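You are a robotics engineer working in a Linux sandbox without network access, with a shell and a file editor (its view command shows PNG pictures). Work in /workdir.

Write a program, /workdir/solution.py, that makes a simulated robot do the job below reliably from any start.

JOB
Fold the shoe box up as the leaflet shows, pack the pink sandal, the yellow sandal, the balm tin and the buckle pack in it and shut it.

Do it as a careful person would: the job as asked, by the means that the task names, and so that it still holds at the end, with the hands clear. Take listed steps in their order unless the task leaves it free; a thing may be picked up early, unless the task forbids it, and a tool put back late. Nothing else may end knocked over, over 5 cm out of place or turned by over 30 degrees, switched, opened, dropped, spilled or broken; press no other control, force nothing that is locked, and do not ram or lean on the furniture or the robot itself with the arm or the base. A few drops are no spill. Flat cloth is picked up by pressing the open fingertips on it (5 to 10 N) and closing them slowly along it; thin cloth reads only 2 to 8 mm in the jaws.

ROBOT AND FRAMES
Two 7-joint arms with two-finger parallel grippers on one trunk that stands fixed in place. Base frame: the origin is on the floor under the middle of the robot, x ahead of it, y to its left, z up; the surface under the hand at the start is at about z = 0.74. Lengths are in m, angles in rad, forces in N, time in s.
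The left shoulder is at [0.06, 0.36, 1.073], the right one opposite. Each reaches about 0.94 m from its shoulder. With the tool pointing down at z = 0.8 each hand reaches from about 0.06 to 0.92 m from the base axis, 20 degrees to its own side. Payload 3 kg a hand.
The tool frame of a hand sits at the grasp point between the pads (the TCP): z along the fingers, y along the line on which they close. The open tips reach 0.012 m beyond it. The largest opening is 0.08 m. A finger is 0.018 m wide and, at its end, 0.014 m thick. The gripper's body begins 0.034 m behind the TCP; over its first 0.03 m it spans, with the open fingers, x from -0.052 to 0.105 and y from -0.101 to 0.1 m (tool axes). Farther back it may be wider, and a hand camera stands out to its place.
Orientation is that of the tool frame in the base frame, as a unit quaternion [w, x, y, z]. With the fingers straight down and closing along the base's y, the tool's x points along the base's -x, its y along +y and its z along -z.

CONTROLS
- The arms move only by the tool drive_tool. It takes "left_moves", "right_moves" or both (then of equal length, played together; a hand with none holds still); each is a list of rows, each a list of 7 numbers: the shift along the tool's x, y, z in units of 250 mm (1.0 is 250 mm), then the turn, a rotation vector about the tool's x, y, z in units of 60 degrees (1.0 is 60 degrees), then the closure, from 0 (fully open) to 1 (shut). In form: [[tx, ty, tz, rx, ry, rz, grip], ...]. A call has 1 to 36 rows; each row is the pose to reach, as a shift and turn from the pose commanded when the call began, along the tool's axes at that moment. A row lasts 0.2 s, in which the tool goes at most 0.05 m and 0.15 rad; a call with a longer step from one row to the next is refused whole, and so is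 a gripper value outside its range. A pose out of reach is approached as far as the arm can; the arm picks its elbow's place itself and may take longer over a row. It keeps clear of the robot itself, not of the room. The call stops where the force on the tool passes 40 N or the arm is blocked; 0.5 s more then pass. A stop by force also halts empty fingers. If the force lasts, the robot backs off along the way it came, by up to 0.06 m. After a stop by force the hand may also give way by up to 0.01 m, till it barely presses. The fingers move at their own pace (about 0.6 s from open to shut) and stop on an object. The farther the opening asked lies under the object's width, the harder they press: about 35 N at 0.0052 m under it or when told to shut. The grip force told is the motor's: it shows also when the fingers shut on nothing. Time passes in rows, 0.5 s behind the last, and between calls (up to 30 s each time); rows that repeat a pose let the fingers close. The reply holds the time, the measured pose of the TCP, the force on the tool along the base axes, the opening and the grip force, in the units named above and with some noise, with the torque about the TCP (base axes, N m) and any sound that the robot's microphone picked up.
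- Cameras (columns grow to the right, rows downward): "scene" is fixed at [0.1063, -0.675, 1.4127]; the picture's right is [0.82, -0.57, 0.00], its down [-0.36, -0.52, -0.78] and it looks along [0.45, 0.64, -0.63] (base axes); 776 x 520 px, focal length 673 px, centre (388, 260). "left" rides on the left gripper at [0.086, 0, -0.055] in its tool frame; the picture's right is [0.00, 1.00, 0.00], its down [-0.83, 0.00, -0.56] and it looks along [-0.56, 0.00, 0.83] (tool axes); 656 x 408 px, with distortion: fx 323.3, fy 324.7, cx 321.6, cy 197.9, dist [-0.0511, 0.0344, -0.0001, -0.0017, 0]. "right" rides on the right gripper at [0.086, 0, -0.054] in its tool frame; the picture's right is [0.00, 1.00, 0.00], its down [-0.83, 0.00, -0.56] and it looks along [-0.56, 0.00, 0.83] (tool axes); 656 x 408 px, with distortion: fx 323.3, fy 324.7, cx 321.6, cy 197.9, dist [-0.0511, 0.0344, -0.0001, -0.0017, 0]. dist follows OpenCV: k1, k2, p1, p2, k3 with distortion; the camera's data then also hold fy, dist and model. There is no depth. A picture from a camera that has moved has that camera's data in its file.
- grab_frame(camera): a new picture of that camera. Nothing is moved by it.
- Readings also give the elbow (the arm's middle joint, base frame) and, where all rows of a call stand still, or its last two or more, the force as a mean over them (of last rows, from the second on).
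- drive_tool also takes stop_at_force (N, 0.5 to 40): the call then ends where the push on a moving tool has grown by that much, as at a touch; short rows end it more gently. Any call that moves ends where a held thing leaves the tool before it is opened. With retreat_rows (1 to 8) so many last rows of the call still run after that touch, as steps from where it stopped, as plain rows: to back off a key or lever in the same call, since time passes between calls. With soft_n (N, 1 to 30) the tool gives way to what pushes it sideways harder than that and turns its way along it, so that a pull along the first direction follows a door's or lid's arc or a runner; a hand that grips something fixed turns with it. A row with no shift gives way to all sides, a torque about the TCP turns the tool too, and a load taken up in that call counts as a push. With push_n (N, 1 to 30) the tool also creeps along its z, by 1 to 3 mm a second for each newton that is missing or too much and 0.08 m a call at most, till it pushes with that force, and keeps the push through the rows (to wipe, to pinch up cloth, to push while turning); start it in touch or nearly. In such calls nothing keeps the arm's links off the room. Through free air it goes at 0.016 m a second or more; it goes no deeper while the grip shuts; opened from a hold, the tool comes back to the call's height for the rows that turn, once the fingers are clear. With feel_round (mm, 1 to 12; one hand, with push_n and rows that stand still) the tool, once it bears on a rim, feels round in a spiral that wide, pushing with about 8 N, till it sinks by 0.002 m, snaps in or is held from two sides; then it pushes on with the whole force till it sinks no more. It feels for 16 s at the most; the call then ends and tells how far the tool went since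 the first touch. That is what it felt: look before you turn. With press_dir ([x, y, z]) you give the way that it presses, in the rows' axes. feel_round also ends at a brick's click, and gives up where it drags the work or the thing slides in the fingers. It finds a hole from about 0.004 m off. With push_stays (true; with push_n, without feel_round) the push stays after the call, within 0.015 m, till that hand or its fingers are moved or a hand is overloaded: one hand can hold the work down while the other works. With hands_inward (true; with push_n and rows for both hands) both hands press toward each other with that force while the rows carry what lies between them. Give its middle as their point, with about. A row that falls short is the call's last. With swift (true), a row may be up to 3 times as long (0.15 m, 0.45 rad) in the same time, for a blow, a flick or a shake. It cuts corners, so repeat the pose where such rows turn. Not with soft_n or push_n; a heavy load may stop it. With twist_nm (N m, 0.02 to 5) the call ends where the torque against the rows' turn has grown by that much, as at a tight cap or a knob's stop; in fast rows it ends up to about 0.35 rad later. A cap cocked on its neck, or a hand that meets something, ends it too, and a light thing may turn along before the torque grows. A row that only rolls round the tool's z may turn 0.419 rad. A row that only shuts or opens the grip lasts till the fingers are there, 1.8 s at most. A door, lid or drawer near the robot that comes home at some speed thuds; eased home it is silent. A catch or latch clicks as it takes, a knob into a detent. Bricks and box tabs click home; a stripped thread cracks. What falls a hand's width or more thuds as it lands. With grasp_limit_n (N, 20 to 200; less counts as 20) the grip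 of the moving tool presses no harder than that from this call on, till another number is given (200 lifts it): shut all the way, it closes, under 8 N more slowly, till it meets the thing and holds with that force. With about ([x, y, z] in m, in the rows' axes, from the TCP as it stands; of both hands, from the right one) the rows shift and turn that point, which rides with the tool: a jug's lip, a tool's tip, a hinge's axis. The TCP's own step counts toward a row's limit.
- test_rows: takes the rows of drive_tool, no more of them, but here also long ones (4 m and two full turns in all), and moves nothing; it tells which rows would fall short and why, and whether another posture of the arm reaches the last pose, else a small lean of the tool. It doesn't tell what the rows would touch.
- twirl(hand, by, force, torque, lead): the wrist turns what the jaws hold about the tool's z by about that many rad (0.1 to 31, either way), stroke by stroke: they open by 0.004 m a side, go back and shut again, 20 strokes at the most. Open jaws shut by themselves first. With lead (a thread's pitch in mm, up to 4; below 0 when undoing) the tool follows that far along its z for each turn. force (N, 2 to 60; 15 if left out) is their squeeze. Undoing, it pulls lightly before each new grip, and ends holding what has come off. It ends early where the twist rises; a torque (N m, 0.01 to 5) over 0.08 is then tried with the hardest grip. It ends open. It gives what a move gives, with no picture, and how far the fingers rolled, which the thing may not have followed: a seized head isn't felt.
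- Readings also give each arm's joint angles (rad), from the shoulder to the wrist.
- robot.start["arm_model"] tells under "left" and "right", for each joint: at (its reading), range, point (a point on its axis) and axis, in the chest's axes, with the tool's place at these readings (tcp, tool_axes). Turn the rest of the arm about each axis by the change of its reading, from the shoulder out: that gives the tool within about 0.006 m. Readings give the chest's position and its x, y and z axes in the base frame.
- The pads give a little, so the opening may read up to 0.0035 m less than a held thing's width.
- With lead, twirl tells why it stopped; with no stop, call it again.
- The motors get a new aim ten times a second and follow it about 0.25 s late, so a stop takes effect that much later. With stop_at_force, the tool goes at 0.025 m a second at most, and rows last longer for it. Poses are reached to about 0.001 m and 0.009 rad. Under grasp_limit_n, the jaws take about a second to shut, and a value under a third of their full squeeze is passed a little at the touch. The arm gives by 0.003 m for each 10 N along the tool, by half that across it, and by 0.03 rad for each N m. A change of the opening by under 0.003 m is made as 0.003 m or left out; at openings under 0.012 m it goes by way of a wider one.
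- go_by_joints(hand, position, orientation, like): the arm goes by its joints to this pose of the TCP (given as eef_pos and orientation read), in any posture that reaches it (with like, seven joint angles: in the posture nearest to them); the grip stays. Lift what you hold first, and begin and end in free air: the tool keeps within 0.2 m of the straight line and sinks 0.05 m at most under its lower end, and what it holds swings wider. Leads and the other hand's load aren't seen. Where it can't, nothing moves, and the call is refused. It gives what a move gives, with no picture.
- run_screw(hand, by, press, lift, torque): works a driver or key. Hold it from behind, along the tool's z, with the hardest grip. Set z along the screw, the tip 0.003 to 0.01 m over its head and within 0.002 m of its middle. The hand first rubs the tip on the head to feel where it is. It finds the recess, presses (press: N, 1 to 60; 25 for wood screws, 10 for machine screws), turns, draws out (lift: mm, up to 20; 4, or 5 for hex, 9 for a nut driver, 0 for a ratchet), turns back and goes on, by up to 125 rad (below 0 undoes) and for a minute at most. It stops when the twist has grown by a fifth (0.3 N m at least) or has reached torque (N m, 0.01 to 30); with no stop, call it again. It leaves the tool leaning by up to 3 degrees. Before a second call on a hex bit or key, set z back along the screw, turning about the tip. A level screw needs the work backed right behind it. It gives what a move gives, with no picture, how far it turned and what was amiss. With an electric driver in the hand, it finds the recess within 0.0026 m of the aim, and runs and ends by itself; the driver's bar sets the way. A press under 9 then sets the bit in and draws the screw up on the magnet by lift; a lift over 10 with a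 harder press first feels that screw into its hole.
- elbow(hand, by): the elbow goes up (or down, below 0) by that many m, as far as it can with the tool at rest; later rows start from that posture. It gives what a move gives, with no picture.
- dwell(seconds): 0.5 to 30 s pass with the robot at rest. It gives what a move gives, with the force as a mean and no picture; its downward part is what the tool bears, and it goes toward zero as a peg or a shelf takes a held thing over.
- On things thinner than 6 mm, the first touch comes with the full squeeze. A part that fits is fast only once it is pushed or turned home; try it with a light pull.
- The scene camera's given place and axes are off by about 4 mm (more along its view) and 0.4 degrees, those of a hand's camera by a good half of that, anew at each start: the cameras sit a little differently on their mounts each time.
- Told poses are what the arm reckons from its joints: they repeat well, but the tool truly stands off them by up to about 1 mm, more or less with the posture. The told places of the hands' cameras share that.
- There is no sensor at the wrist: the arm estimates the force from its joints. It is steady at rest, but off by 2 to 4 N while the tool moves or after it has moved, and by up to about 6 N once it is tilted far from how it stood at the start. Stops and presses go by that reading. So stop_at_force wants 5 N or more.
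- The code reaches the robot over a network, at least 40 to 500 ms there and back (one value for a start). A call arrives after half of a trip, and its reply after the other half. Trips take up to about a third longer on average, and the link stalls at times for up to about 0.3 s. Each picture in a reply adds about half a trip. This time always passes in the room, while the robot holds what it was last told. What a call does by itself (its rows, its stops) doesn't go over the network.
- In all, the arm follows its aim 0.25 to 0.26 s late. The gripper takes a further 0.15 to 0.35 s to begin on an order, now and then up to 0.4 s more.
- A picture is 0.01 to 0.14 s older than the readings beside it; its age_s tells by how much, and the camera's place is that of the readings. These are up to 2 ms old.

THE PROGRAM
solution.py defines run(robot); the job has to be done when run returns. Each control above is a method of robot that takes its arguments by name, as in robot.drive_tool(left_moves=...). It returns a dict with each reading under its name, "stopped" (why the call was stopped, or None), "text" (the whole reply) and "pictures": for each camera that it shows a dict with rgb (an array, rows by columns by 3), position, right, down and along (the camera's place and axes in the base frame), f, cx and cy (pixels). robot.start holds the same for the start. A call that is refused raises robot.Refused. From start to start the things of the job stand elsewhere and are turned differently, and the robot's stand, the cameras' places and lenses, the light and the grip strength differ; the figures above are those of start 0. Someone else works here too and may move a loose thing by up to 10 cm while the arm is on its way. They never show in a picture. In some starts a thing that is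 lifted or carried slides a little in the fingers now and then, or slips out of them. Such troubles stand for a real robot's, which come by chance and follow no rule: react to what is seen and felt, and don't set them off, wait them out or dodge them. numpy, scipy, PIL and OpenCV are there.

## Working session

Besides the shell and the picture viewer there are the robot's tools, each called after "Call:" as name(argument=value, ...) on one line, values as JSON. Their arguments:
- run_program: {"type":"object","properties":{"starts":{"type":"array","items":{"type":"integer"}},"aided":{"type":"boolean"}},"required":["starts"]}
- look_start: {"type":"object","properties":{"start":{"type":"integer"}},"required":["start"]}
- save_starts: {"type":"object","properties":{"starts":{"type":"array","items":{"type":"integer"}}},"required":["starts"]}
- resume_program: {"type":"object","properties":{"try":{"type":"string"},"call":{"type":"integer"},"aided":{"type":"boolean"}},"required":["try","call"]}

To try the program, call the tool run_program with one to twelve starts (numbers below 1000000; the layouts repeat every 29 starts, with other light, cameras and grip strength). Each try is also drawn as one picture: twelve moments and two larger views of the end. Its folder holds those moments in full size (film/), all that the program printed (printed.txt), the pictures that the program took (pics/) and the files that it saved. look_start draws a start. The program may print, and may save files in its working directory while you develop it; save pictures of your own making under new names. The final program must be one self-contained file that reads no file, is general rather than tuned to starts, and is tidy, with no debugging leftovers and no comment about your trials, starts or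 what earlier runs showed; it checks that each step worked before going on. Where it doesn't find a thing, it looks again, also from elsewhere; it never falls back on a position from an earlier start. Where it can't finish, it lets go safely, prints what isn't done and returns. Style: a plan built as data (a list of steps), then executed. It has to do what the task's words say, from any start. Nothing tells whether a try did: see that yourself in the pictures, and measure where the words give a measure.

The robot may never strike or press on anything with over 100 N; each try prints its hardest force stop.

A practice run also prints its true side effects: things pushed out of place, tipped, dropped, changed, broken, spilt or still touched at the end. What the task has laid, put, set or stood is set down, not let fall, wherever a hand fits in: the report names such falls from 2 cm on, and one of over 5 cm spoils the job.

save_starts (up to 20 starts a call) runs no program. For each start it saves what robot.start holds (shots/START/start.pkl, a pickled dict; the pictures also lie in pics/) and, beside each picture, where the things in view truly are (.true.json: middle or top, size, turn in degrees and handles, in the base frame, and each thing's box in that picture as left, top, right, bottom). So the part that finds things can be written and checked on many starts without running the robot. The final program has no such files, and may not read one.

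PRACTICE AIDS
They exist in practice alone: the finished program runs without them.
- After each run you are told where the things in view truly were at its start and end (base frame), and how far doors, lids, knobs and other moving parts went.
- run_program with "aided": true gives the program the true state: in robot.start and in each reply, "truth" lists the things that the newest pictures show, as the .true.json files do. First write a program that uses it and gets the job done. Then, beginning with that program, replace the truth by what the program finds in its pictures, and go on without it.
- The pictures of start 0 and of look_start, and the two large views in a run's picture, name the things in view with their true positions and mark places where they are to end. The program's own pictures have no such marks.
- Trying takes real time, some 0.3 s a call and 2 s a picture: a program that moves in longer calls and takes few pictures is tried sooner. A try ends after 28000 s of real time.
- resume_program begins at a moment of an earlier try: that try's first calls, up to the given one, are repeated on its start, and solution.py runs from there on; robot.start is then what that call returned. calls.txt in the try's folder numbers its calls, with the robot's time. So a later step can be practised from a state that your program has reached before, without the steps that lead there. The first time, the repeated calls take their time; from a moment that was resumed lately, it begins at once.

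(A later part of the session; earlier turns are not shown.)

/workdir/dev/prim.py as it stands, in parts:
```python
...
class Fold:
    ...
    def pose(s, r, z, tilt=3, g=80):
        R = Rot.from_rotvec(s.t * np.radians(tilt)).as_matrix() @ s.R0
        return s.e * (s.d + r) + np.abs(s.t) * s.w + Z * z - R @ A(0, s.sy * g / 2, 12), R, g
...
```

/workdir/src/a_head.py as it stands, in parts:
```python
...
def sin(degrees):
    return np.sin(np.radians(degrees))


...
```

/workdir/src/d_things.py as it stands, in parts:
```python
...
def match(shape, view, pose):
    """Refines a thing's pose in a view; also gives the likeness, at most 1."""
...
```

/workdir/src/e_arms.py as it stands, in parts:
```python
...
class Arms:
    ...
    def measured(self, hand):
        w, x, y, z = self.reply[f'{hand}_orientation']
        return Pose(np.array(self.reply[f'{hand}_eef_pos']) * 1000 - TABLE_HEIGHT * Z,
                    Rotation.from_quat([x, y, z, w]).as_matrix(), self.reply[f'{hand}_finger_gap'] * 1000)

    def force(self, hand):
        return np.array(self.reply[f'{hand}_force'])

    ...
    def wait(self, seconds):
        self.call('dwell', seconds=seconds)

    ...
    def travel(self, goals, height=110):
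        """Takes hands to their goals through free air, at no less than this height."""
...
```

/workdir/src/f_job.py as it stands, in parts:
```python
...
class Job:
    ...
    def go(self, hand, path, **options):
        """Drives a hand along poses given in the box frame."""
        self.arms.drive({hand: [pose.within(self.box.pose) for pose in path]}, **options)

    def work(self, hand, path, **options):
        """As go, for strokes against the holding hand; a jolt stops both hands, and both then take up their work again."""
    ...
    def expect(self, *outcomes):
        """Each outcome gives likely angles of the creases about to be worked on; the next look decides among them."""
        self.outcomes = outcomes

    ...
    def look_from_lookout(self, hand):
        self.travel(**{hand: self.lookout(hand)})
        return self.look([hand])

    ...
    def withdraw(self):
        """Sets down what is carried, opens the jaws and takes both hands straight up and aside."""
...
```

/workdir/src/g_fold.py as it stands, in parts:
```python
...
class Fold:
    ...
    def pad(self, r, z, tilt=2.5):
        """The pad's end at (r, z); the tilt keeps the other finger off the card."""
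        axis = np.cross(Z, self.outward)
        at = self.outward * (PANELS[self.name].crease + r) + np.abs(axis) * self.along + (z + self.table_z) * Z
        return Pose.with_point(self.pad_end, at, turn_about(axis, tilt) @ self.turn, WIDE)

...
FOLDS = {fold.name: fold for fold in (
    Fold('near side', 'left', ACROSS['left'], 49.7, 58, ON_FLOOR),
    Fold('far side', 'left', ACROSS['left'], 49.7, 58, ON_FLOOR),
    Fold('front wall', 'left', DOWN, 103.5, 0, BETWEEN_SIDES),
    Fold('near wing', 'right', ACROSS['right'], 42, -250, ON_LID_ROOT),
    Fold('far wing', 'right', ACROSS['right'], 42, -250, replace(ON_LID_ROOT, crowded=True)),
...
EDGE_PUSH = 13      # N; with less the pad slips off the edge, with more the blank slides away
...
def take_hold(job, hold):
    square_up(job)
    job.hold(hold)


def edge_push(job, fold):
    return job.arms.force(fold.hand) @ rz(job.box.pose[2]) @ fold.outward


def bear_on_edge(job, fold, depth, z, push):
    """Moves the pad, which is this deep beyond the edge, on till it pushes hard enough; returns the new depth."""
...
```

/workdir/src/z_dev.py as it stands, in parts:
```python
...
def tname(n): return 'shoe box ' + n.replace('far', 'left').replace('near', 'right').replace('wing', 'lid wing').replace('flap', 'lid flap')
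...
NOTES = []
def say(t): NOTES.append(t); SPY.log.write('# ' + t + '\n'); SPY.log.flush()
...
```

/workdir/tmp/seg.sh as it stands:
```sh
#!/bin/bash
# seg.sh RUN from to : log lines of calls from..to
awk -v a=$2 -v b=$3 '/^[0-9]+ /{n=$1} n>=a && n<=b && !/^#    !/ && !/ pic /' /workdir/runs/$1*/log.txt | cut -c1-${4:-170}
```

```bash
cd /workdir && for s in 5 26; do echo "== $s"; sed -n '/^21 @/,$p' runs/083_start$s/notes.txt | grep -E "peek" | sed -E 's/ at \[[^]]*\] F\[[^]]*\] g[0-9.]+//; s/ tilt 0//' | cut -c1-150 | head -28; done
```

```text
== 5
   499 peek72 set pink sandal pink[48.5 -3.8]
   503 peek73 over pink sandal pink[48.5 -3.8]
   521 peek77 set yellow sandal pink[48.5 -3.8] yell[-54.4  -8.8]
   525 peek78 over yellow sandal pink[48.5 -3.8] yell[-54.4  -8.8]
   532 peek80 parted pink[65.6 -4.3] yell[-65.5  -8.7]
   547 peek84 set balm tin pink[66.8 -4. ] yell[-68.3 -10.2] balm[ -2.3 -35.4]
   551 peek85 over balm tin pink[66.8 -4. ] yell[-68.3 -10.2] balm[ -2.3 -35.4]
   567 peek89 set buckle pack pink[66.8 -4. ] yell[-68.4  -9.2] balm[ -2.3 -35.4] buck[-3.5 23.8]
   571 peek90 over buckle pack pink[66.8 -4. ] yell[-68.4  -9.2] balm[ -2.3 -35.4] buck[-3.5 23.8]
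   578 peek92 pushed RF[-0.7 -0.5 -0.6] box [-0.6  0.9] bw=86.3 lid=16.4 fla=50.6 nw=98.8 fw=99.0
   580 peek93 astride RF[ 1.8 -1.6 -0.2] box [-0.8  2.9] bw=90.5 lid=41.1 fla=None nw=None fw=99.0
   583 peek94 rest 29.4 RF[ 0.1 -1.9  3.9] box [-0.5  9.9] bw=90.5 lid=54.1 fla=50.4 nw=98.8 fw=99.0
   585 peek95 rest 27.9 RF[ 0.7 -0.2  0.7] box [-0.1  6. ] bw=90.4 lid=61.1 fla=63.9 nw=98.7 fw=None
   587 peek96 rest 28.5 RF[ 0.7 -2.5  1.4] box [ 0.5 -0. ] bw=88.0 lid=67.6 fla=78.4 nw=None fw=None
   589 peek97 rest 28.8 RF[ 0.6 -4.   1.4] box [ 0.5 -0. ] bw=86.8 lid=65.5 fla=100.9 nw=None fw=None
   591 peek98 rest 24.7 RF[-0.2 -3.4  3.5] box [-0.5 -0.1] bw=87.5 lid=68.4 fla=103.0 nw=None fw=None
== 26
   561 peek79 set pink sandal pink[47.1 -1.4]
   565 peek80 over pink sandal pink[47.1 -1.4]
   583 peek84 set yellow sandal pink[47.1 -1.4] yell[-53.9  -4.9]
   587 peek85 over yellow sandal pink[47.1 -1.4] yell[-53.9  -4.9]
   594 peek87 parted pink[57.1 -2. ] yell[-70.9  -5.5]
   609 peek91 set balm tin pink[58. -2.] yell[-70.9  -4.2] balm[ -4.4 -33.1]
   613 peek92 over balm tin pink[58. -2.] yell[-70.9  -4.2] balm[ -4.4 -33.1]
   630 peek96 set buckle pack pink[58. -2.] yell[-70.9  -4.2] balm[ -4.4 -33.1] buck[-2.5 26. ]
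   634 peek97 over buckle pack pink[58. -2.] yell[-70.9  -4.2] balm[ -4.4 -33.1] buck[-2.5 26. ]
   641 peek99 pushed RF[-0.4 -0.   1.7] box [-0.2 -0.9] bw=87.1 lid=17.2 fla=52.1 nw=97.3 fw=98.4
   643 peek100 astride RF[-1.1 -3.5  1.1] box [0.7 1.1] bw=90.5 lid=42.8 fla=None nw=None fw=98.4
   646 peek101 rest 29.5 RF[ 0.2 -0.9  3.6] box [-0.4  7.1] bw=90.5 lid=56.3 fla=51.9 nw=97.3 fw=98.4
   648 peek102 rest 28.6 RF[-1.   1.1  1.8] box [-0.4  5.1] bw=90.0 lid=61.3 fla=65.3 nw=None fw=98.4
   650 peek103 rest 29.2 RF[-1.2 -2.4  1.8] box [-0.3  2.1] bw=87.7 lid=66.4 fla=85.9 nw=None fw=None
   652 peek104 rest 30.0 RF[-2.  -3.5  2.4] box [-0.3  2.1] bw=86.9 lid=64.0 fla=109.4 nw=None fw=None
   654 peek105 rest 25.3 RF[-1.3 -3.2  3.6] box [-0.3  2.1] bw=88.4 lid=66.3 fla=112.2 nw=None fw=None
   656 peek106 rest 20.9 RF[-1.7 -2.6  4.1] box [-0.3  2.1] bw=89.0 lid=69.9 fla=114.8 nw=None fw=None
   658 peek107 rest 16.1 RF[-1. -3.  5.] box [0.7 2.1] bw=89.4 lid=74.2 fla=117.0 nw=None fw=None
   660 peek108 rest 12.1 RF[-1.9 -3.1  7.5] box [0.7 2.1] bw=90.0 lid=77.4 fla=118.7 nw=None fw=None
   662 peek109 rest 10.4 RF[-5.6 -5.6 14. ] box [0.7 2.1] bw=90.3 lid=79.0 fla=116.3 nw=None fw=None
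   664 peek110 rest 5.2 RF[-0.5 -0.9  4.3] box [0.7 2.1] bw=89.8 lid=84.9 fla=93.7 nw=97.2 fw=98.4
   667 peek111 rest 3.7 RF[-1.8 -3.2 13.8] box [0.7 2.1] bw=90.5 lid=85.6 fla=93.8 nw=97.4 fw=98.4
```

```bash
cd /workdir && sed -n '/^3 @/,/^5 @/p' runs/083_start15/notes.txt | cut -c1-120 | grep -v "^   !"; tmp/seg.sh 083_start15 26 62 150 | grep -v -E "^#"
```

```text
3 @25 40s prise up the near side
   30 look10 d[-0.2 -0. ] -0.0 err [-0.6 -1.1] 0.1
   45 look11 d[7. 0.] -1.9 err [-0.6 -0.6] 0.1 ns=1(0)
   50 look12 d[1.4 0.4] -0.7 err [-0.1 -1.3] 0.4 ns=1(0)
>> prise up the near side: the near side stays flat
   55 look13 d[-0.9 -0.6] 0.0 err [-0.2 -0.8] -0.6
   70 look14 d[3.7 1.7] -1.1 err [-0.3 -0.5] 0.3 ns=1(0)
   75 look15 d[1.4 0.2] -0.7 err [ 0.1 -0.5] -0.4 ns=1(0)
>> prise up the near side: the near side stays flat
>> prise up the near side: stopped in row 5 (left hand): the held thing left the tool; the commanded pose is now the mea
   118 look24 d[-1.4 -0.6] 0.1 err [-0.3 -0.9] -0.3
   130 look26 d[-0.6  0.7] 0.1 err [-0.5 -1.3] 0.1
   135 look28 d[-0.   0.2] -0.0 err [-0.5 -1.1] 0.0
   152 look29 d[6.5 2.4] -1.3 err [ 0.1 -0.1] -0.2 ns=1(0)
   157 look30 d[2.6 0.2] -0.9 err [-0.3 -0.2] -0.1 ns=2(1)
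>> prise up the near side: the near side stays flat
   163 look31 d[-0.6 -0.7] 0.0 err [ 0.1 -0.7] -0.1
   175 look33 d[-0.5  1.7] 0.1 err [-0.3 -1.3] 0.1
   177 look35 d[-0.2  0.4] -0.0 err [-0.5 -0.9] 0.0
   194 look36 d[8. 1.] -1.9 err [-0.4 -0.4] 0.1 ns=2(1)
   199 look37 d[3.1 0.7] -0.7 err [-0.2 -1.1] 0.4 ns=10(10)
>> prise up the near side: the near side stays flat
   205 look38 d[-1.4 -0.5] 0.1 err [-0.8 -0.4] -0.6
   216 look40 d[-0.1  1.4] 0.0 err [-0.  -0.6] 0.0
   218 look42 d[0.  0.4] -0.1 err [ 0.  -0.2] -0.0
   236 look43 d[5.1 2.3] -0.8 err [-0.7 -0.3] 0.2 ns=14(13)
   241 look44 d[0.1 0.6] -0.2 err [-0.5 -0.7] -0.0 ns=24(23)
4 @242 388s prise up the far side
   245 look45 d[-0.4 -0.3] 0.0 err [ 0.1 -0.9] 0.0
   262 look46 d[-3.1  1.9] 1.1 err [-0.9 -0.8] 0.1 fs=6(4)
   267 look47 d[-0.4  1.1] 0.4 err [-0.2 -0.6] -0.5 fs=23(22)
5 @268 427s stand the far side up
26 42s spread_elbow:763 | l [-0.1 159.3 149.8] F[-0.7 -1.3 -0.9] g80.0 | r [-0.9 -281.5 299.7] F[-0.2 0.4 -1.2] g80.0
27 45s spread_elbow:763 | l [-0.2 159.3 150. ] F[0.4 -0.8 -0.9] g80.0 | r [97.2 -435.8 340.2] F[-1.1 0.3 -1.5] g80.0
28 50s spread_elbow:764 | l [-0.3 159.3 150. ] F[0.1 -1.5 0.2] g80.0 | r [96.9 -435.7 339.7] F[-0.3 0.4 0. ] g80.0
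29 53s hold:896 | l [0. 160.4 150.3] F[-0.6 -0.2 0.2] g80.0 | r [-0.6 -48.6 110. ] F[-0.6 -0.3 -1.5] g70.1
31 56s hold:905 | l [-0. 160.2 150.3] F[-1.1 -0.1 -0.3] g80.0 | r [-0.9 -48.8 17.4] F[-1.4 -2.8 9.8] g70.1
32 58s press:911 | l [-0.2 160.1 150.5] F[-1.1 -0.1 0. ] g80.0 | r [-0.9 -48.6 17.2] F[-3.2 -7.4 20. ] g70.1
33 60s lift_edge:1094 | l [-123.4 57.8 84. ] F[-1.2 -0.9 0. ] g80.0 | r [-0.7 -48.4 17.2] F[-3. -7.2 19.8] g70.1
34 63s lift_edge:1095 | l [-123.2 57.5 14.2] F[2.5 -1.8 10.2] g79.4 | r [-0.7 -48.1 17.1] F[-3.2 -7.2 20. ] g70.1
35 66s lift_edge:1098 | l [-114.9 57.9 14.1] F[-12.2 -0.3 7.8] g80.0 | r [-0.4 -47.9 17.1] F[-2.6 -5.8 21.7] g70.1
36 66s lift_edge:1102 | l [-112.4 58.6 14.3] F[-9.4 1.4 2. ] g80.0 | r [0.9 -48.1 17.2] F[-0.4 -5.2 21.2] g70.1
37 67s lift_edge:1102 | l [-111.1 59.2 14.9] F[-9.8 1.5 -1.1] g80.0 | r [1.8 -47.8 17.2] F[0.7 -5. 21. ] g69.8
38 68s lift_edge:1102 | l [-109.1 59.9 16.2] F[-9.6 1.8 -2. ] g80.0 | r [2.6 -48. 17.2] F[2.5 -4.6 20.4] g69.4
39 69s lift_edge:1102 | l [-108. 59.8 17.6] F[-13.6 4.1 -1.2] g80.0 | r [3. -48.2 17.2] F[3. -4.4 20.4] g69.4
40 69s lift_edge:1102 | l [-101.8 57.9 22.6] F[0. -0.4 -0.5] g80.0 | r [2.7 -48.6 17.3] F[3.9 -5.2 19.7] g68.5
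41 71s lift_edge:1104 | l [-97.4 58.6 34.9] F[0. -0.7 -0.7] g80.0 | r [2.7 -48.5 17.3] F[3.1 -4.9 20.4] g68.8
42 72s lift_edge:1105 | l [-123.9 58.4 18.7] F[0.5 -1.6 -1.3] g80.0 | r [2.6 -48.3 17.3] F[2.9 -4.8 20.2] g68.8
43 74s prise:1118 | l [-124.5 58.4 110.4] F[-0. -2.5 -1.3] g80.0 | r [2.5 -48.2 17.3] F[2.3 -6.5 21.7] g68.8
44 76s prise:1118 | l [-0.4 160.1 150. ] F[-0.7 -0.9 -0.3] g80.0 | r [2.8 -48. 17.1] F[2. -5.7 20.9] g68.8
46 78s prise:1120 | l [-123.6 57.7 84.7] F[-1. -1. -1.2] g80.0 | r [-2.7 -47.9 17.1] F[2.4 -4.2 19.2] g68.8
47 82s prise:1129 | l [-120.4 59.2 84.4] F[-0. -0.6 -0.8] g80.0 | r [-2.3 -47.8 17.3] F[5.1 -3.3 20.5] g69.1
48 83s prise:1131 | l [-119.6 58.1 110.3] F[0.3 -1.8 -1.2] g80.0 | r [-2.3 -47.7 17.3] F[4.5 -3.6 21.6] g69.1
49 85s prise:1131 | l [-0.5 160.1 150. ] F[-0.9 -1.3 -0.9] g80.0 | r [-2.5 -47.6 17.3] F[4.4 -3.2 21.6] g69.1
51 87s let_go:916 | l [-3.3 159.5 150. ] F[-0.8 -1.2 -0.8] g80.0 | r [-7.1 -48.1 99. ] F[-0.9 -0.2 -0.8] g70.1
52 88s withdraw:929 | l [-3.2 159.7 149.7] F[-0.6 -1.1 -0.7] g80.0 | r [-6.9 -48.1 110.6] F[0.3 0. -2.2] g70.1
53 90s withdraw:931 | l [-0.3 160.3 149.8] F[0.1 0. -1.3] g80.0 | r [0.5 -279.2 150.8] F[-1.3 -1.3 0. ] g78.1
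54 92s hold:896 | l [-0.2 160.3 150.1] F[-0.1 -1. -0.3] g80.0 | r [0.1 -48.9 109.7] F[-0.2 -1.7 -0.4] g70.1
56 95s hold:905 | l [0.8 161. 150. ] F[0.3 -0.7 -0.3] g80.0 | r [0.4 -48.5 17.4] F[0.8 -0.3 6.8] g69.8
57 96s press:911 | l [0.6 160.9 150.2] F[0.3 -0.6 -0.1] g80.0 | r [0.5 -48.2 17.2] F[-1. -5.9 19.5] g69.8
58 99s lift_edge:1094 | l [-123. 58.2 84.1] F[-1.8 -0.8 1. ] g80.0 | r [0.6 -48. 17.2] F[-1.1 -5.6 19.4] g69.8
59 101s lift_edge:1095 | l [-123.4 57.9 14.1] F[3.5 0.7 12.4] g79.4 | r [0.6 -47.7 17.1] F[-0.9 -5.8 21.6] g69.8
60 104s lift_edge:1098 | l [-115.5 58.3 14.1] F[-14.4 1.2 10.4] g80.0 | r [0.8 -47.5 17.1] F[0.1 -5.1 21.1] g69.8
61 105s lift_edge:1102 | l [-114.3 58.9 14.2] F[-12.1 0.5 4.9] g80.0 | r [1.4 -47.4 17.1] F[1.3 -5. 21.1] g70.1
62 106s lift_edge:1102 | l [-112.8 59.5 14.5] F[-11.8 1.9 0.2] g80.0 | r [2.3 -47.4 17.1] F[3.3 -4.2 19.8] g69.8
```

```bash
cd /workdir && for d in runs/081_* runs/083_*; do echo -n "$(basename $d | sed 's/_start/:/') "; awk '/^[0-9]+ @/{s=$1} (s==3||s==4||s==14||s==16) && /(ns|fs|nw|fw)=/{ if (s!=p) printf " |%s", s; p=s; match($0,/d\[[^]]*\] [-0-9.]+/); a=substr($0,RSTART+2,RLENGTH-2); gsub(/\]/,"",a); split(a,q," "); match($0,/(ns|fs|nw|fw)=[-0-9]+\([-0-9]+\)/); b=substr($0,RSTART,RLENGTH); sub(/.*\(/,"",b); sub(/\)/,"",b); printf " %.0f,%.1f>%s", q[1], q[3], b}' $d/notes.txt; echo; done
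```

```text
081:0  |3 6,-1.5>4 1,-0.9>19 |4 -4,1.3>6 0,0.3>23 |14 3,0.8>3 -1,0.4>21 |16 0,0.0>1 1,-0.2>1 1,-0.4>1 0,-0.2> 0,-0.2>1
081:10  |3 6,-1.1>4 1,-0.8>20 |4 -3,1.2>7 0,0.1>23 |14 2,1.0>4 -0,0.3>20 |16 2,-1.0>6 0,-0.1>24
081:13  |3 7,-1.4>4 0,-0.2>21 |4 -0,0.8>6 1,0.2>23 |14 3,1.4>4 -1,0.4>20 |16 2,-0.8>8 1,-0.0>23
081:14  |3 6,-1.1>5 0,-0.4>21 |4 -3,1.4>6 -1,0.4>22 |14 3,1.1>5 -2,0.4>20 |16 2,-1.0>6 1,-0.3>23
081:15  |3 7,-1.6>0 1,-0.7>3 4,-0.9>7 0,-0.4>22 |4 -3,1.3>3 -0,0.5>21 |14 2,1.1>1 -2,0.8>3 2,1.1>7 -1,0.4>21 |16 1,-0.3>0 0,-0.0>1 2,-0.5>0 1,-0.5>0 1,-1.0>6 1,-0.3>23
081:21  |3 3,-1.1>4 0,-0.4>21 |4 -3,1.0>6 -0,0.3>23
081:27  |3 7,-1.2>5 0,-0.2>22 |4 -1,1.0>6 0,0.2>23 |14 3,0.9>5 -1,0.4>20 |16 3,-0.9>7 0,-0.1>22
081:5  |3 6,-1.6>0 1,-0.6>0 6,-1.8>0 1,-0.8>0 6,-1.5>2 0,-0.4>19 |4 -3,1.1>5 -0,0.4>22 |14 1,1.3>0 -1,0.6>6 0,1.8>12 -0,-0.0>22 |16 0,-0.9>5 1,-0.3>22
083:0  |3 6,-1.4>4 0,-0.6>21 |4 -4,1.2>5 -0,0.4>22 |14 2,1.0>0 -1,0.5>7 1,1.7>11 -1,0.4>23 |16 0,-1.0>3 1,-0.5>21
083:12  |3 6,-1.9>3 2,-1.0>19 |4 -3,1.1>6 1,0.0>23 |14 6,1.4>5 -1,0.6>20 |16 0,-0.9>6 1,-0.1>22
083:13  |3 8,-1.5>4 1,-1.2>21 |4 -2,1.0>6 1,0.1>23 |14 3,1.3>4 -1,0.2>19 |16 1,-0.6>5 0,-0.3>22
083:15  |3 7,-1.9>0 1,-0.7>0 4,-1.1>0 1,-0.7>0 6,-1.3>0 3,-0.9>1 8,-1.9>1 3,-0.7>10 5,-0.8>13 0,-0.2>23 |4 -3,1.1>4 -0,0.4>22 |14 3,1.1>2 -1,0.6>19 |16 2,-1.1>4 1,-0.4>21
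083:21  |3 6,-2.0>5 2,-1.1>20 |4 -4,1.2>6 0,0.1>23 |14 -1,4.6>0 1,1.0>5 -1,0.6>21 |16 0,-0.9>6 0,-0.2>23
083:22  |3 7,-1.5>4 -1,-0.2>21 |4 -2,1.0>6 0,0.2>23 |14 2,1.6>4 -2,0.5>20 |16 1,-0.8>6 1,-0.3>22
083:24  |3 6,-1.4>5 1,-0.7>22 |4 -3,1.0>6 0,0.2>22 |14 1,0.9>5 -0,0.5>20 |16 -0,-0.9>6 1,-0.3>21
083:26  |3 8,-1.4>1 3,-0.6>0 6,-1.2>4 5,-1.5>5 11,-3.0>8 1,-0.6>22 |4 -3,1.2>7 -0,0.2>23 |14 4,0.9>5 -0,0.1>22 |16 2,-1.0>7 0,-0.3>23
083:3  |3 6,-1.1>4 0,-0.5>21 |4 -2,1.0>7 0,0.1>22 |14 3,0.9>4 -1,0.5>20 |16 2,-0.9>7 0,-0.2>22
083:5  |3 6,-1.5>0 1,-0.7>0 9,-1.8>0 1,-0.8>8 4,-0.8>12 0,-0.1>22 |4 -3,1.3>3 -1,0.4>21 |14 2,1.1>4 -2,0.3>20 |16 1,-0.9>7 1,-0.4>22
```

```bash
cd /workdir && cat > tmp/strokes.py <<'E'
import re, sys, glob
step = sys.argv[1]; hand = sys.argv[2]
for d in sorted(sum((glob.glob(f'/workdir/runs/{p}*') for p in sys.argv[3:]), [])):
    s = None; cur = []
    for l in open(d + '/log.txt'):
        m = re.match(r'# (\d+) @', l)
        if m: s = m.group(1)
        if s != step: continue
        if re.match(r'\d+ \d+s (lift_edge|bear_on_edge)', l):
            parts = l.split('|'); p = parts[1 if hand == 'l' else 2]; q = parts[2 if hand == 'l' else 1]
            v = [float(x) for x in re.findall(r'-?\d+\.\d*', p)]; h = [float(x) for x in re.findall(r'-?\d+\.\d*', q)]
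            cur.append((v, h))
        m = re.search(r' (ns|fs|nw|fw|fla|fwa)=[-0-9]+\((-?\d+)\)', l)
        if m and cur:
            a = 0 if step in '3 4 14 16'.split() else 1
            print(d.split('/')[-1].replace('_start', ':'), '>' + m.group(2), f'z{cur[1][0][2]:.1f}', ' '.join(f'{v[a]-cur[1][0][a]:.0f}/{v[2]-cur[1][0][2]:.1f}:{abs(v[3+a]):.0f},{v[5]:.0f}' for v, h in cur[2:-1]), f'b{cur[0][0][3+a]:.0f},{cur[0][0][5]:.0f}'); cur = []
E
python3 tmp/strokes.py 3 l 083; echo; python3 tmp/strokes.py 4 l 083 | head -5
```

```text
083:0 >4 z13.7 9/0.0:13,8 10/-0.1:10,2 12/0.1:11,0 13/1.1:14,-2 13/3.0:12,-2 14/5.4:13,-3 18/18.0:14,1 b0,1
083:12 >3 z13.6 7/0.1:14,10 10/0.3:9,4 12/0.1:11,1 13/1.7:11,-1 13/2.6:13,-2 14/5.9:12,-3 24/19.7:1,0 b0,-0
083:13 >4 z14.2 9/-0.2:9,4 10/-0.4:13,6 12/-0.3:11,2 12/0.0:10,-0 14/0.6:12,-1 15/2.4:13,-1 16/4.9:14,-0 20/17.9:13,-0 b-1,0
083:15 >0 z14.2 8/-0.1:12,8 11/0.1:9,2 12/0.7:10,-1 14/2.0:10,-2 15/3.4:14,-1 21/8.4:0,-0 26/20.7:0,-1 b-1,0
083:15 >0 z14.1 8/0.0:14,10 9/0.1:12,5 11/0.4:12,0 11/1.6:12,-2 12/3.6:13,-2 13/6.7:13,-3 22/20.6:0,-0 b-2,1
083:15 >0 z14.1 9/0.1:11,10 10/0.0:12,5 12/0.5:11,-1 13/0.9:12,0 14/3.3:12,-1 15/5.4:13,-1 19/15.2:1,0 24/20.4:0,-0 b0,0
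083:15 >1 z14.1 8/-0.1:12,9 9/0.0:14,6 11/0.7:11,-1 12/2.2:11,-2 13/3.1:11,-2 14/6.4:15,-2 17/8.8:1,-1 23/20.9:0,-0 b0,0
083:15 >13 z14.1 4/0.3:1,-1 9/0.1:11,8 10/0.0:11,8 12/-0.2:10,6 13/0.1:12,2 14/2.0:12,1 15/4.0:14,1 16/6.9:13,1 22/18.2:11,1 b-0,-0
083:21 >5 z14.0 9/0.0:9,5 11/0.0:0,1 12/0.1:11,5 12/0.0:12,6 14/0.0:10,3 16/1.0:12,-1 16/1.6:13,-1 17/4.3:13,-1 18/6.6:13,0 22/19.1:13,0 b0,1
083:22 >4 z13.8 10/-0.2:8,4 12/-0.3:11,6 13/-0.3:10,2 15/-0.3:11,-0 16/0.2:13,-0 16/2.5:13,-1 17/4.7:14,-0 22/18.1:15,1 b1,1
083:24 >5 z14.6 9/-0.3:12,5 11/-0.1:10,0 12/0.7:12,0 12/1.9:12,-0 13/3.7:12,-0 14/6.3:14,-1 18/18.8:14,0 b2,-0
083:26 >1 z14.5 10/-0.2:13,6 11/0.0:11,2 12/0.5:11,-0 13/1.5:13,-0 13/3.7:12,-1 14/5.0:0,1 18/8.0:2,-2 23/21.0:0,-1 b1,-1
083:26 >4 z14.1 9/0.0:12,6 11/0.3:11,3 11/0.7:12,-1 13/1.8:13,-0 14/3.3:14,-0 14/6.3:13,-1 18/19.1:11,-0 b2,0
083:26 >8 z14.0 11/0.1:8,8 11/0.1:14,9 12/0.5:1,2 15/0.6:6,0 16/1.3:8,0 17/2.2:10,0 20/4.3:8,-2 21/7.7:11,-1 26/19.5:11,-3 b-2,-0
083:3 >4 z13.9 9/-0.1:12,8 11/-0.1:10,4 12/0.5:11,-1 13/1.6:13,-1 14/3.3:13,-3 14/6.3:12,-4 18/17.6:12,-2 b-0,-0
083:5 >0 z14.3 9/-0.3:11,6 11/-0.1:8,1 12/0.7:11,-1 12/1.9:10,-2 14/3.3:13,-1 16/6.6:13,-2 25/20.6:1,-0 b-1,0
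083:5 >0 z14.3 8/-0.2:10,6 10/-0.3:12,7 11/0.0:1,1 13/0.0:8,3 14/-0.1:8,-0 15/1.8:9,-0 17/2.8:11,-2 18/5.1:13,-1 27/20.1:1,-1 b-0,1
083:5 >12 z14.1 10/-0.1:11,7 11/-0.1:13,7 12/0.2:10,2 12/1.2:12,1 13/1.9:12,1 14/3.6:12,1 16/7.3:13,0 20/18.8:11,-0 b-0,0

083:0 >5 z13.9 -9/0.0:11,2 -10/1.0:12,-1 -11/2.1:12,-1 -12/3.6:14,-2 -13/5.7:12,-2 -14/8.2:13,-3 -23/20.0:0,-0 b1,1
083:12 >6 z13.9 -10/-0.1:10,0 -11/0.1:12,0 -12/0.8:13,-0 -12/2.6:13,-1 -12/4.4:13,-0 -13/6.5:14,-0 -14/9.1:14,-0 -24/20.0:1,-0 b-0,0
083:13 >6 z14.1 -9/0.5:10,1 -10/0.3:12,2 -11/1.8:13,0 -12/3.5:13,0 -12/5.6:15,0 -12/7.3:15,1 -13/10.2:14,-0 -17/22.6:12,1 b-0,-0
083:15 >4 z14.3 -10/0.1:10,-1 -10/0.0:11,1 -11/0.5:13,-1 -12/2.1:13,-2 -13/3.5:15,-3 -13/4.8:15,-3 -13/6.4:13,-2 -14/9.3:14,-3 -23/19.9:0,-1 b-0,-1
083:21 >6 z14.1 -10/-0.1:9,1 -12/0.1:12,-1 -13/1.1:12,-1 -13/2.2:12,-0 -14/4.1:14,-2 -14/6.1:14,-3 -15/9.2:15,-2 -20/21.9:13,-0 b0,0
```

```bash
cd /workdir && cat > tmp/ex_edge.py <<'E'
def AFTER(job):
    def trial(name, load, ups, tilt=2.5):
        fold = FOLDS[name]; take_hold(job, fold.hold); length, hand, depth = fold.length, fold.hand, 7
        job.travel(**{hand: fold.pad(length + 6, 70, tilt)})
        job.go(hand, [fold.pad(length + 6, z, tilt) for z in (15, 6, 3, 2, 1, 0, -1, -2, -2)])
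        felt = job.arms.measured(hand)
        fold = replace(fold, table_z=float(np.clip((felt.place + felt.turn @ fold.pad_end)[2], -2, 2)))
        job.work(hand, [fold.pad(length + r, -0.8 - (0.7 * np.clip(-r / 5, 0, 1) if ups is None else -0.3), tilt) for r in (5, *range(3, -depth - 1, -1))])
        o = []
        if ups is None:
            depth = bear_on_edge(job, fold, depth, -1.5, EDGE_PUSH - 1)
            for z in (0, 1.5, 3, 5, 8, 10):
                depth += np.clip(0.7 + (EDGE_PUSH - edge_push(job, fold)) / 2.5, 0, 2)
                job.work(hand, [fold.pad(np.sqrt(length ** 2 - z ** 2) - depth, z)])
        else:
            for _ in range(4):
                lacking = load - edge_push(job, fold); o.append(f'{edge_push(job, fold):.0f},{job.arms.force(hand)[2]:.0f}')
                if lacking < 1: break
                depth += np.clip(lacking / 1.5, 1.5, 3); job.work(hand, [fold.pad(length - depth, -0.5, tilt)], step=1)
            job.work(hand, [fold.pad(np.sqrt(length ** 2 - z ** 2) - depth - d, z, tilt) for z, d in ups]); depth += ups[-1][1]
        f = edge_push(job, fold); t = 0
        while edge_push(job, fold) > 5 and t < 6: job.arms.wait(0.5); t += 1
        job.go(hand, [fold.pad(length - 0.6 * depth, 5, tilt), fold.pad(length - 0.2 * depth, 2, tilt), fold.pad(length + 7, 2, tilt), fold.pad(length + 7, 20, tilt)])
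        p0 = job.box.pose.copy(); job.expect({name: 1}); job.look_from_lookout(hand); NOTES.pop()
        tr = SPY.fresh.get(tname(name), {}).get('now')
        job.travel(**{hand: fold.pad(length - 14, 40)}); job.go(hand, [fold.pad(length - 14, z) for z in (12, 6, 4, 3, 2, 1.5, 1.5, 1.5, 30)])
        job.box.angles[name] = 0
        say(f'T {name} load {load} tilt {tilt} ups {ups and len(ups)}: {" ".join(o)} d{depth:.1f} F{f:.0f} held {t} rest {tr} slide {(job.box.pose - p0)}')
        job.withdraw()
    quick = [(2, 1), (5, 2), (10, 2.5)]; mid = [(1, 0.7), (2.5, 1.4), (4.5, 2), (7, 2.5), (10, 3)]; fast = [(4, 1.5), (10, 2.5)]
    for rnd in range(2):
        for load, ups, tilt in ((13, None, 2.5), (12, quick, 2.5), (9, quick, 2.5), (15, quick, 2.5), (12, mid, 2.5), (12, fast, 2.5), (12, quick, 8)):
            try: trial('near side', load, ups, tilt)
            except Trouble as t: say(f'T trouble {t}'[:80]); job.withdraw()
E
./build.py last=2 extra=tmp/ex_edge.py
```

```text
(no output)
```

Call:
run_program(starts=[15,5], aided=true)

```text
start 15: the program ran to its end; ended at 726 s after 480 calls; force stops 2, the hardest at 40 N; side effects: none; picture: runs/084_start15/film.png
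truly, at the start (base frame, m): shoe box middle [0.431, 0.125, 0.741], turned -149.0 degrees; pink sandal middle [0.334, 0.388, 0.76], turned 12.0 degrees; shoe box inside top [0.432, 0.124, 0.743], turned -149.0 degrees; yellow sandal middle [0.358, -0.315, 0.76], turned -106.0 degrees; balm tin middle [0.576, 0.348, 0.75], turned 38.0 degrees; buckle pack middle [0.565, -0.357, 0.751], turned -54.0 degrees; shoe box left front ear middle [0.488, 0.285, 0.741], turned to -0.0 degrees (shut 90.0, open 0.0); shoe box left side middle [0.543, 0.193, 0.741], turned to 0.0 degrees (shut 90.0, open 0.0); shoe box lid flap middle [0.589, -0.135, 0.741], turned to 0.0 degrees (shut 90.0, open 0.0); box leaflet middle [0.79, 0.112, 0.873], turned -84.0 degrees; shoe box left back ear middle [0.598, 0.103, 0.741], turned to 0.0 degrees (shut 90.0, open 0.0); shoe box lid middle [0.539, -0.052, 0.741], turned to 0.0 degrees (shut 90.0, open 0.0); shoe box front wall middle [0.376, 0.216, 0.741], turned to -0.0 degrees (shut 90.0, open 0.0); shoe box wall top middle [0.362, 0.24, 0.741], turned to -0.0 degrees (shut 90.0, open 0.0); shoe box inner wall middle [0.347, 0.263, 0.741], turned to -0.0 degrees (shut 90.0, open 0.0); shoe box right lid wing middle [0.437, -0.118, 0.741], turned to 0.0 degrees (shut 90.0, open 0.0)
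truly, at the end (base frame, m): shoe box middle [0.487, 0.087, 0.742], turned 172.0 degrees; pink sandal middle [0.334, 0.388, 0.76], turned 12.0 degrees; shoe box inside top [0.487, 0.085, 0.743], turned 172.0 degrees; yellow sandal middle [0.345, -0.327, 0.76], turned -90.0 degrees; shoe box lid flap middle [0.443, -0.214, 0.741], turned to 0.0 degrees (shut 90.0, open 0.0); shoe box inner wall middle [0.51, 0.247, 0.742], turned to -0.0 degrees (shut 90.0, open 0.0); shoe box wall top middle [0.506, 0.22, 0.742], turned to 0.0 degrees (shut 90.0, open 0.0); shoe box front wall middle [0.502, 0.192, 0.742], turned to 0.0 degrees (shut 90.0, open 0.0); shoe box lid middle [0.457, -0.118, 0.742], turned to -0.0 degrees (shut 90.0, open 0.0); shoe box right lid wing middle [0.337, -0.104, 0.742], turned to 0.0 degrees (shut 90.0, open 0.0); shoe box left lid wing middle [0.576, -0.139, 0.742], turned to 0.0 degrees (shut 90.0, open 0.0); shoe box left front ear middle [0.632, 0.174, 0.742], turned to 0.0 degrees (shut 90.0, open 0.0); shoe box right front ear middle [0.373, 0.212, 0.742], turned to 0.0 degrees (shut 90.0, open 0.0); shoe box back wall middle [0.472, -0.018, 0.742], turned to 0.0 degrees (shut 90.0, open 0.0); shoe box left side middle [0.617, 0.068, 0.742], turned to 0.0 degrees (shut 90.0, open 0.0); shoe box right side middle [0.357, 0.106, 0.742], turned to 0.0 degrees (shut 90.0, open 0.0)
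truly, parts that move: shoe box left front ear turns from 90 (shut) to 0 (open) degrees: -0 at the start, -0 to -0 on the way, 0 at the end; shoe box left side turns from 90 (shut) to 0 (open) degrees: 0 at the start, 0 to 0 on the way, 0 at the end; shoe box lid flap turns from 90 (shut) to 0 (open) degrees: 0 at the start, 0 to 0 on the way, 0 at the end; shoe box left back ear turns from 90 (shut) to 0 (open) degrees: 0 at the start, 0 to 0.2 on the way, 0.2 at the end; shoe box lid turns from 90 (shut) to 0 (open) degrees: 0 at the start, 0 to 0.2 on the way, -0 at the end; shoe box front wall turns from 90 (shut) to 0 (open) degrees: -0 at the start, -0 to 0.1 on the way, 0 at the end; shoe box wall top turns from 90 (shut) to 0 (open) degrees: -0 at the start, -0.1 to -0 on the way, 0 at the end; shoe box inner wall turns from 90 (shut) to 0 (open) degrees: -0 at the start, -0 to -0 on the way, -0 at the end
T near side load 12 tilt 8 ups 3: 4,-1 9,1 10,0 9,0 d17.8 F1 held 0 rest 0.0 slide [ 8.4  2.6 -2.5] in step 2, 0 troubles, 833s real

start 5: the program ran to its end; ended at 727 s after 406 calls; force stops 3, the hardest at 40 N; side effects: none; picture: runs/084_start5/film.png
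truly, at the start (base frame, m): shoe box middle [0.437, 0.092, 0.741], turned 151.0 degrees; pink sandal middle [0.351, 0.378, 0.76], turned 91.0 degrees; shoe box inside top [0.436, 0.09, 0.743], turned 151.0 degrees; yellow sandal middle [0.302, -0.383, 0.76], turned 53.0 degrees; balm tin middle [0.429, 0.372, 0.75], turned 76.0 degrees; buckle pack middle [0.476, -0.248, 0.751], turned -82.0 degrees; box leaflet middle [0.771, -0.071, 0.873], turned -98.0 degrees; shoe box left back ear middle [0.501, -0.064, 0.741], turned to 0.0 degrees (shut 90.0, open 0.0); shoe box inner wall middle [0.514, 0.234, 0.741], turned to -0.0 degrees (shut 90.0, open 0.0); shoe box left lid wing middle [0.442, -0.151, 0.741], turned to 0.0 degrees (shut 90.0, open 0.0); shoe box wall top middle [0.501, 0.21, 0.741], turned to -0.0 degrees (shut 90.0, open 0.0); shoe box left side middle [0.552, 0.029, 0.741], turned to 0.0 degrees (shut 90.0, open 0.0); shoe box front wall middle [0.488, 0.185, 0.741], turned to -0.0 degrees (shut 90.0, open 0.0); shoe box left front ear middle [0.603, 0.123, 0.741], turned to -0.0 degrees (shut 90.0, open 0.0); shoe box right front ear middle [0.373, 0.249, 0.741], turned to -0.0 degrees (shut 90.0, open 0.0); shoe box back wall middle [0.386, -0.001, 0.741], turned to -0.0 degrees (shut 90.0, open 0.0)
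truly, at the end (base frame, m): shoe box middle [0.489, 0.082, 0.742], turned 169.0 degrees; pink sandal middle [0.351, 0.378, 0.76], turned 91.0 degrees; shoe box inside top [0.489, 0.081, 0.743], turned 169.0 degrees; yellow sandal middle [0.302, -0.383, 0.76], turned 53.0 degrees; balm tin middle [0.429, 0.372, 0.75], turned 76.0 degrees; buckle pack middle [0.512, -0.316, 0.751], turned -82.0 degrees; shoe box inner wall middle [0.521, 0.241, 0.742], turned to -0.0 degrees (shut 90.0, open 0.0); shoe box lid flap middle [0.43, -0.215, 0.741], turned to 0.0 degrees (shut 90.0, open 0.0); shoe box wall top middle [0.516, 0.214, 0.742], turned to 0.0 degrees (shut 90.0, open 0.0); shoe box front wall middle [0.51, 0.187, 0.742], turned to 0.0 degrees (shut 90.0, open 0.0); shoe box lid middle [0.449, -0.121, 0.742], turned to -0.0 degrees (shut 90.0, open 0.0); shoe box left front ear middle [0.639, 0.162, 0.742], turned to 0.0 degrees (shut 90.0, open 0.0); shoe box left lid wing middle [0.566, -0.148, 0.742], turned to 0.0 degrees (shut 90.0, open 0.0); shoe box right lid wing middle [0.329, -0.1, 0.742], turned to 0.0 degrees (shut 90.0, open 0.0); shoe box right front ear middle [0.382, 0.214, 0.742], turned to 0.0 degrees (shut 90.0, open 0.0); shoe box back wall middle [0.469, -0.022, 0.742], turned to 0.0 degrees (shut 90.0, open 0.0)
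truly, parts that move: shoe box left back ear turns from 90 (shut) to 0 (open) degrees: 0 at the start, 0 to 0.1 on the way, 0.1 at the end; shoe box inner wall turns from 90 (shut) to 0 (open) degrees: -0 at the start, -0 to -0 on the way, -0 at the end; shoe box left lid wing turns from 90 (shut) to 0 (open) degrees: 0 at the start, 0 to 0 on the way, 0 at the end; shoe box wall top turns from 90 (shut) to 0 (open) degrees: -0 at the start, -0 to -0 on the way, 0 at the end; shoe box left side turns from 90 (shut) to 0 (open) degrees: 0 at the start, 0 to 0 on the way, 0 at the end; shoe box front wall turns from 90 (shut) to 0 (open) degrees: -0 at the start, -0 to -0 on the way, 0 at the end; shoe box left front ear turns from 90 (shut) to 0 (open) degrees: -0 at the start, -0 to -0 on the way, 0 at the end; shoe box right front ear turns from 90 (shut) to 0 (open) degrees: -0 at the start, -0 to -0 on the way, 0 at the end
T near side load 12 tilt 8 ups 3: 9,5 9,4 9,2 11,2 d16.7 F0 held 0 rest 0.3 slide [ 7.1  0.2 -2.7] in step 2, 0 troubles, 814s real
```

```bash
cd /workdir && grep -h -E "^T |Error|40 N" runs/084_*/notes.txt | cut -c1-130
```

```text
T near side load 13 tilt 2.5 ups None:  d14.2 F13 held 6 rest 0.6 slide [ 5.5  1.  -1.5]
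T near side load 12 tilt 2.5 ups 3: 12,5 d9.5 F9 held 6 rest 0.0 slide [ 4.7  0.4 -1. ]
T near side load 9 tilt 2.5 ups 3: 11,5 d9.5 F11 held 6 rest 0.2 slide [ 4.3  0.5 -1. ]
T near side load 15 tilt 2.5 ups 3: 10,3 14,5 14,6 d14.0 F13 held 6 rest 0.3 slide [ 6.3  0.2 -1.2]
T near side load 12 tilt 2.5 ups 5: 14,10 d10.0 F10 held 6 rest 0.3 slide [ 5.  -0.  -1.1]
T near side load 12 tilt 2.5 ups 2: 11,4 d9.5 F10 held 6 rest 0.3 slide [ 4.8  0.8 -0.9]
T near side load 12 tilt 8 ups 3: 9,0 9,2 9,3 10,0 d17.1 F1 held 0 rest 0.0 slide [ 7.   0.4 -3. ]
T near side load 13 tilt 2.5 ups None:  d13.6 F14 held 6 rest 0.0 slide [ 6.1  0.8 -1.3]
T near side load 12 tilt 2.5 ups 3: 10,0 10,3 11,1 13,3 d14.0 F14 held 6 rest 0.0 slide [ 6.4  0.6 -1.5]
T near side load 9 tilt 2.5 ups 3: 8,-0 d9.5 F1 held 0 rest 0.0 slide [ 4.8  0.5 -1.1]
   ! 373 trial:1730 stopped in row 3 (right hand): the force on the tool passed its limit at 40 N (the readings are from after the
T near side load 15 tilt 2.5 ups 3: 10,0 11,1 5,1 10,2 d21.4 F12 held 6 rest 0.0 slide [13.4  0.1 -2.6]
T near side load 12 tilt 2.5 ups 5: 10,1 12,2 d11.5 F12 held 4 rest 0.0 slide [ 5.7  0.8 -1.2]
T near side load 12 tilt 2.5 ups 2: 12,2 d9.5 F10 held 6 rest 0.0 slide [ 4.7  1.9 -0.9]
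   ! 463 trial:1719 stopped in row 11 (right hand): the force on the tool passed its limit at 40 N (the readings are from after th
T near side load 12 tilt 8 ups 3: 4,-1 9,1 10,0 9,0 d17.8 F1 held 0 rest 0.0 slide [ 8.4  2.6 -2.5]
T near side load 13 tilt 2.5 ups None:  d16.0 F1 held 0 rest 0.3 slide [ 6.5 -0.6 -2. ]
T near side load 12 tilt 2.5 ups 3: 12,7 d9.5 F10 held 6 rest 0.6 slide [ 4.3  0.9 -0.7]
T near side load 9 tilt 2.5 ups 3: 11,6 d9.5 F10 held 6 rest 0.4 slide [ 4.1  1.1 -0.7]
T near side load 15 tilt 2.5 ups 3: 11,6 14,7 d12.4 F12 held 6 rest 0.5 slide [ 5.5  0.3 -1. ]
T near side load 12 tilt 2.5 ups 5: 11,6 d10.0 F11 held 6 rest 1.0 slide [ 4.4  1.3 -0.8]
   ! 183 trial:1731 stopped in row 2 (right hand): the force on the tool passed its limit at 40 N (the readings are from after the
T near side load 12 tilt 2.5 ups 2: 9,3 12,4 d11.2 F1 held 0 rest 0.0 slide [ 6.5  2.1 -1.3]
   ! 203 trial:1730 stopped in row 3 (right hand): the force on the tool passed its limit at 40 N (the readings are from after the
   ! 207 trial:1730 stopped in row 3 (right hand): the force on the tool passed its limit at 40 N (the readings are from after the
T near side load 12 tilt 8 ups 3: 9,1 4,3 6,2 6,4 d20.8 F0 held 0 rest 0.0 slide [12.2  3.5 -3.7]
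T near side load 13 tilt 2.5 ups None:  d13.3 F13 held 6 rest 0.8 slide [ 5.9  0.6 -1.2]
T near side load 12 tilt 2.5 ups 3: 13,7 d9.5 F1 held 0 rest 0.1 slide [ 5.   0.5 -1.3]
T near side load 9 tilt 2.5 ups 3: 11,5 d9.5 F10 held 6 rest 0.4 slide [ 4.8  1.  -0.7]
T near side load 15 tilt 2.5 ups 3: 12,8 15,9 d11.4 F0 held 0 rest 0.1 slide [ 5.9  0.1 -1.4]
T near side load 12 tilt 2.5 ups 5: 10,4 12,5 d11.5 F11 held 1 rest 0.0 slide [ 5.6 -0.1 -1.3]
T near side load 12 tilt 2.5 ups 2: 10,6 11,4 14,6 d12.5 F10 held 1 rest 0.1 slide [ 6.   0.2 -1.4]
T near side load 12 tilt 8 ups 3: 9,5 9,4 9,2 11,2 d16.7 F0 held 0 rest 0.3 slide [ 7.1  0.2 -2.7]
```

```bash
cd /workdir && cat > tmp/ex_edge.py <<'E'
def AFTER(job):
    def trial(name, load, tilt, press, along=58):
        fold = replace(FOLDS[name], along=along); take_hold(job, fold.hold); length, hand, depth = fold.length, fold.hand, 7
        job.travel(**{hand: fold.pad(length + 6, 70, tilt)})
        job.go(hand, [fold.pad(length + 6, z, tilt) for z in (15, 6, 3, 2, 1, 0, -1, -2, -2)])
        felt = job.arms.measured(hand)
        fold = replace(fold, table_z=float(np.clip((felt.place + felt.turn @ fold.pad_end)[2], -2, 2)))
        o = [f'z0 {fold.table_z:.1f}']
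        def note():
            SPY.fresh = {}; SPY.grab_frame(camera=hand); m = job.arms.measured(hand); a = SPY.fresh.get(tname(name), {}).get('now', -99)
            tip = (m.place + m.turn @ fold.pad_end)[2] - fold.table_z
            o.append(f'[{tip:.1f} e{49.7 * sin(a):.1f} N{edge_push(job, fold):.0f},{job.arms.force(hand)[2]:.0f} t{np.degrees(np.arcsin(abs(m.turn[2, 1]))):.1f}]')
        job.work(hand, [fold.pad(length + r, press, tilt) for r in (5, *range(3, -depth - 1, -1))])
        for _ in range(3):
            lacking = load - edge_push(job, fold)
            if lacking < 1: break
            depth += np.clip(lacking / 1.5, 1.5, 3); job.work(hand, [fold.pad(length - depth, press, tilt)], step=1)
        note()
        for z in (2, 4, 6, 8, 10):
            depth += np.clip(0.7 + (load - edge_push(job, fold)) / 2.5, 0, 2)
            job.work(hand, [fold.pad(np.sqrt(length ** 2 - z ** 2) - depth, z, tilt)]); note()
            if edge_push(job, fold) < 4: break
        else: job.go(hand, [fold.pad(length - depth + 1, z, tilt) for z in (7, 4, 2.5, 1.5)] + [fold.pad(length - depth + d, 1.5, tilt) for d in (2, 3, 4, 6, 8, 12)]); note()
        job.go(hand, [fold.pad(length - depth + 12, 20, tilt)])
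        job.expect({name: 1}); job.look_from_lookout(hand); NOTES.pop()
        job.travel(**{hand: fold.pad(length - 14, 40)}); job.go(hand, [fold.pad(length - 14, z) for z in (12, 6, 4, 3, 2, 1.5, 1.5, 1.5, 30)])
        job.box.angles[name] = 0
        say(f'T L{load} t{tilt} p{press} {" ".join(o)}')
        job.withdraw()
    for load, tilt, press in ((12, 2.5, -1), (12, 1.5, -1), (8, 2.5, -1), (16, 2.5, -1), (12, 2.5, -2.5), (12, 0.5, -1), (12, 2.5, 0), (12, 1.5, -2.5), (6, 2.5, -0.5)):
            try: trial('near side', load, tilt, press)
            except Trouble as t: say(f'T trouble {t}'[:80]); job.withdraw()
E
./build.py last=2 extra=tmp/ex_edge.py
```

```text
(no output)
```

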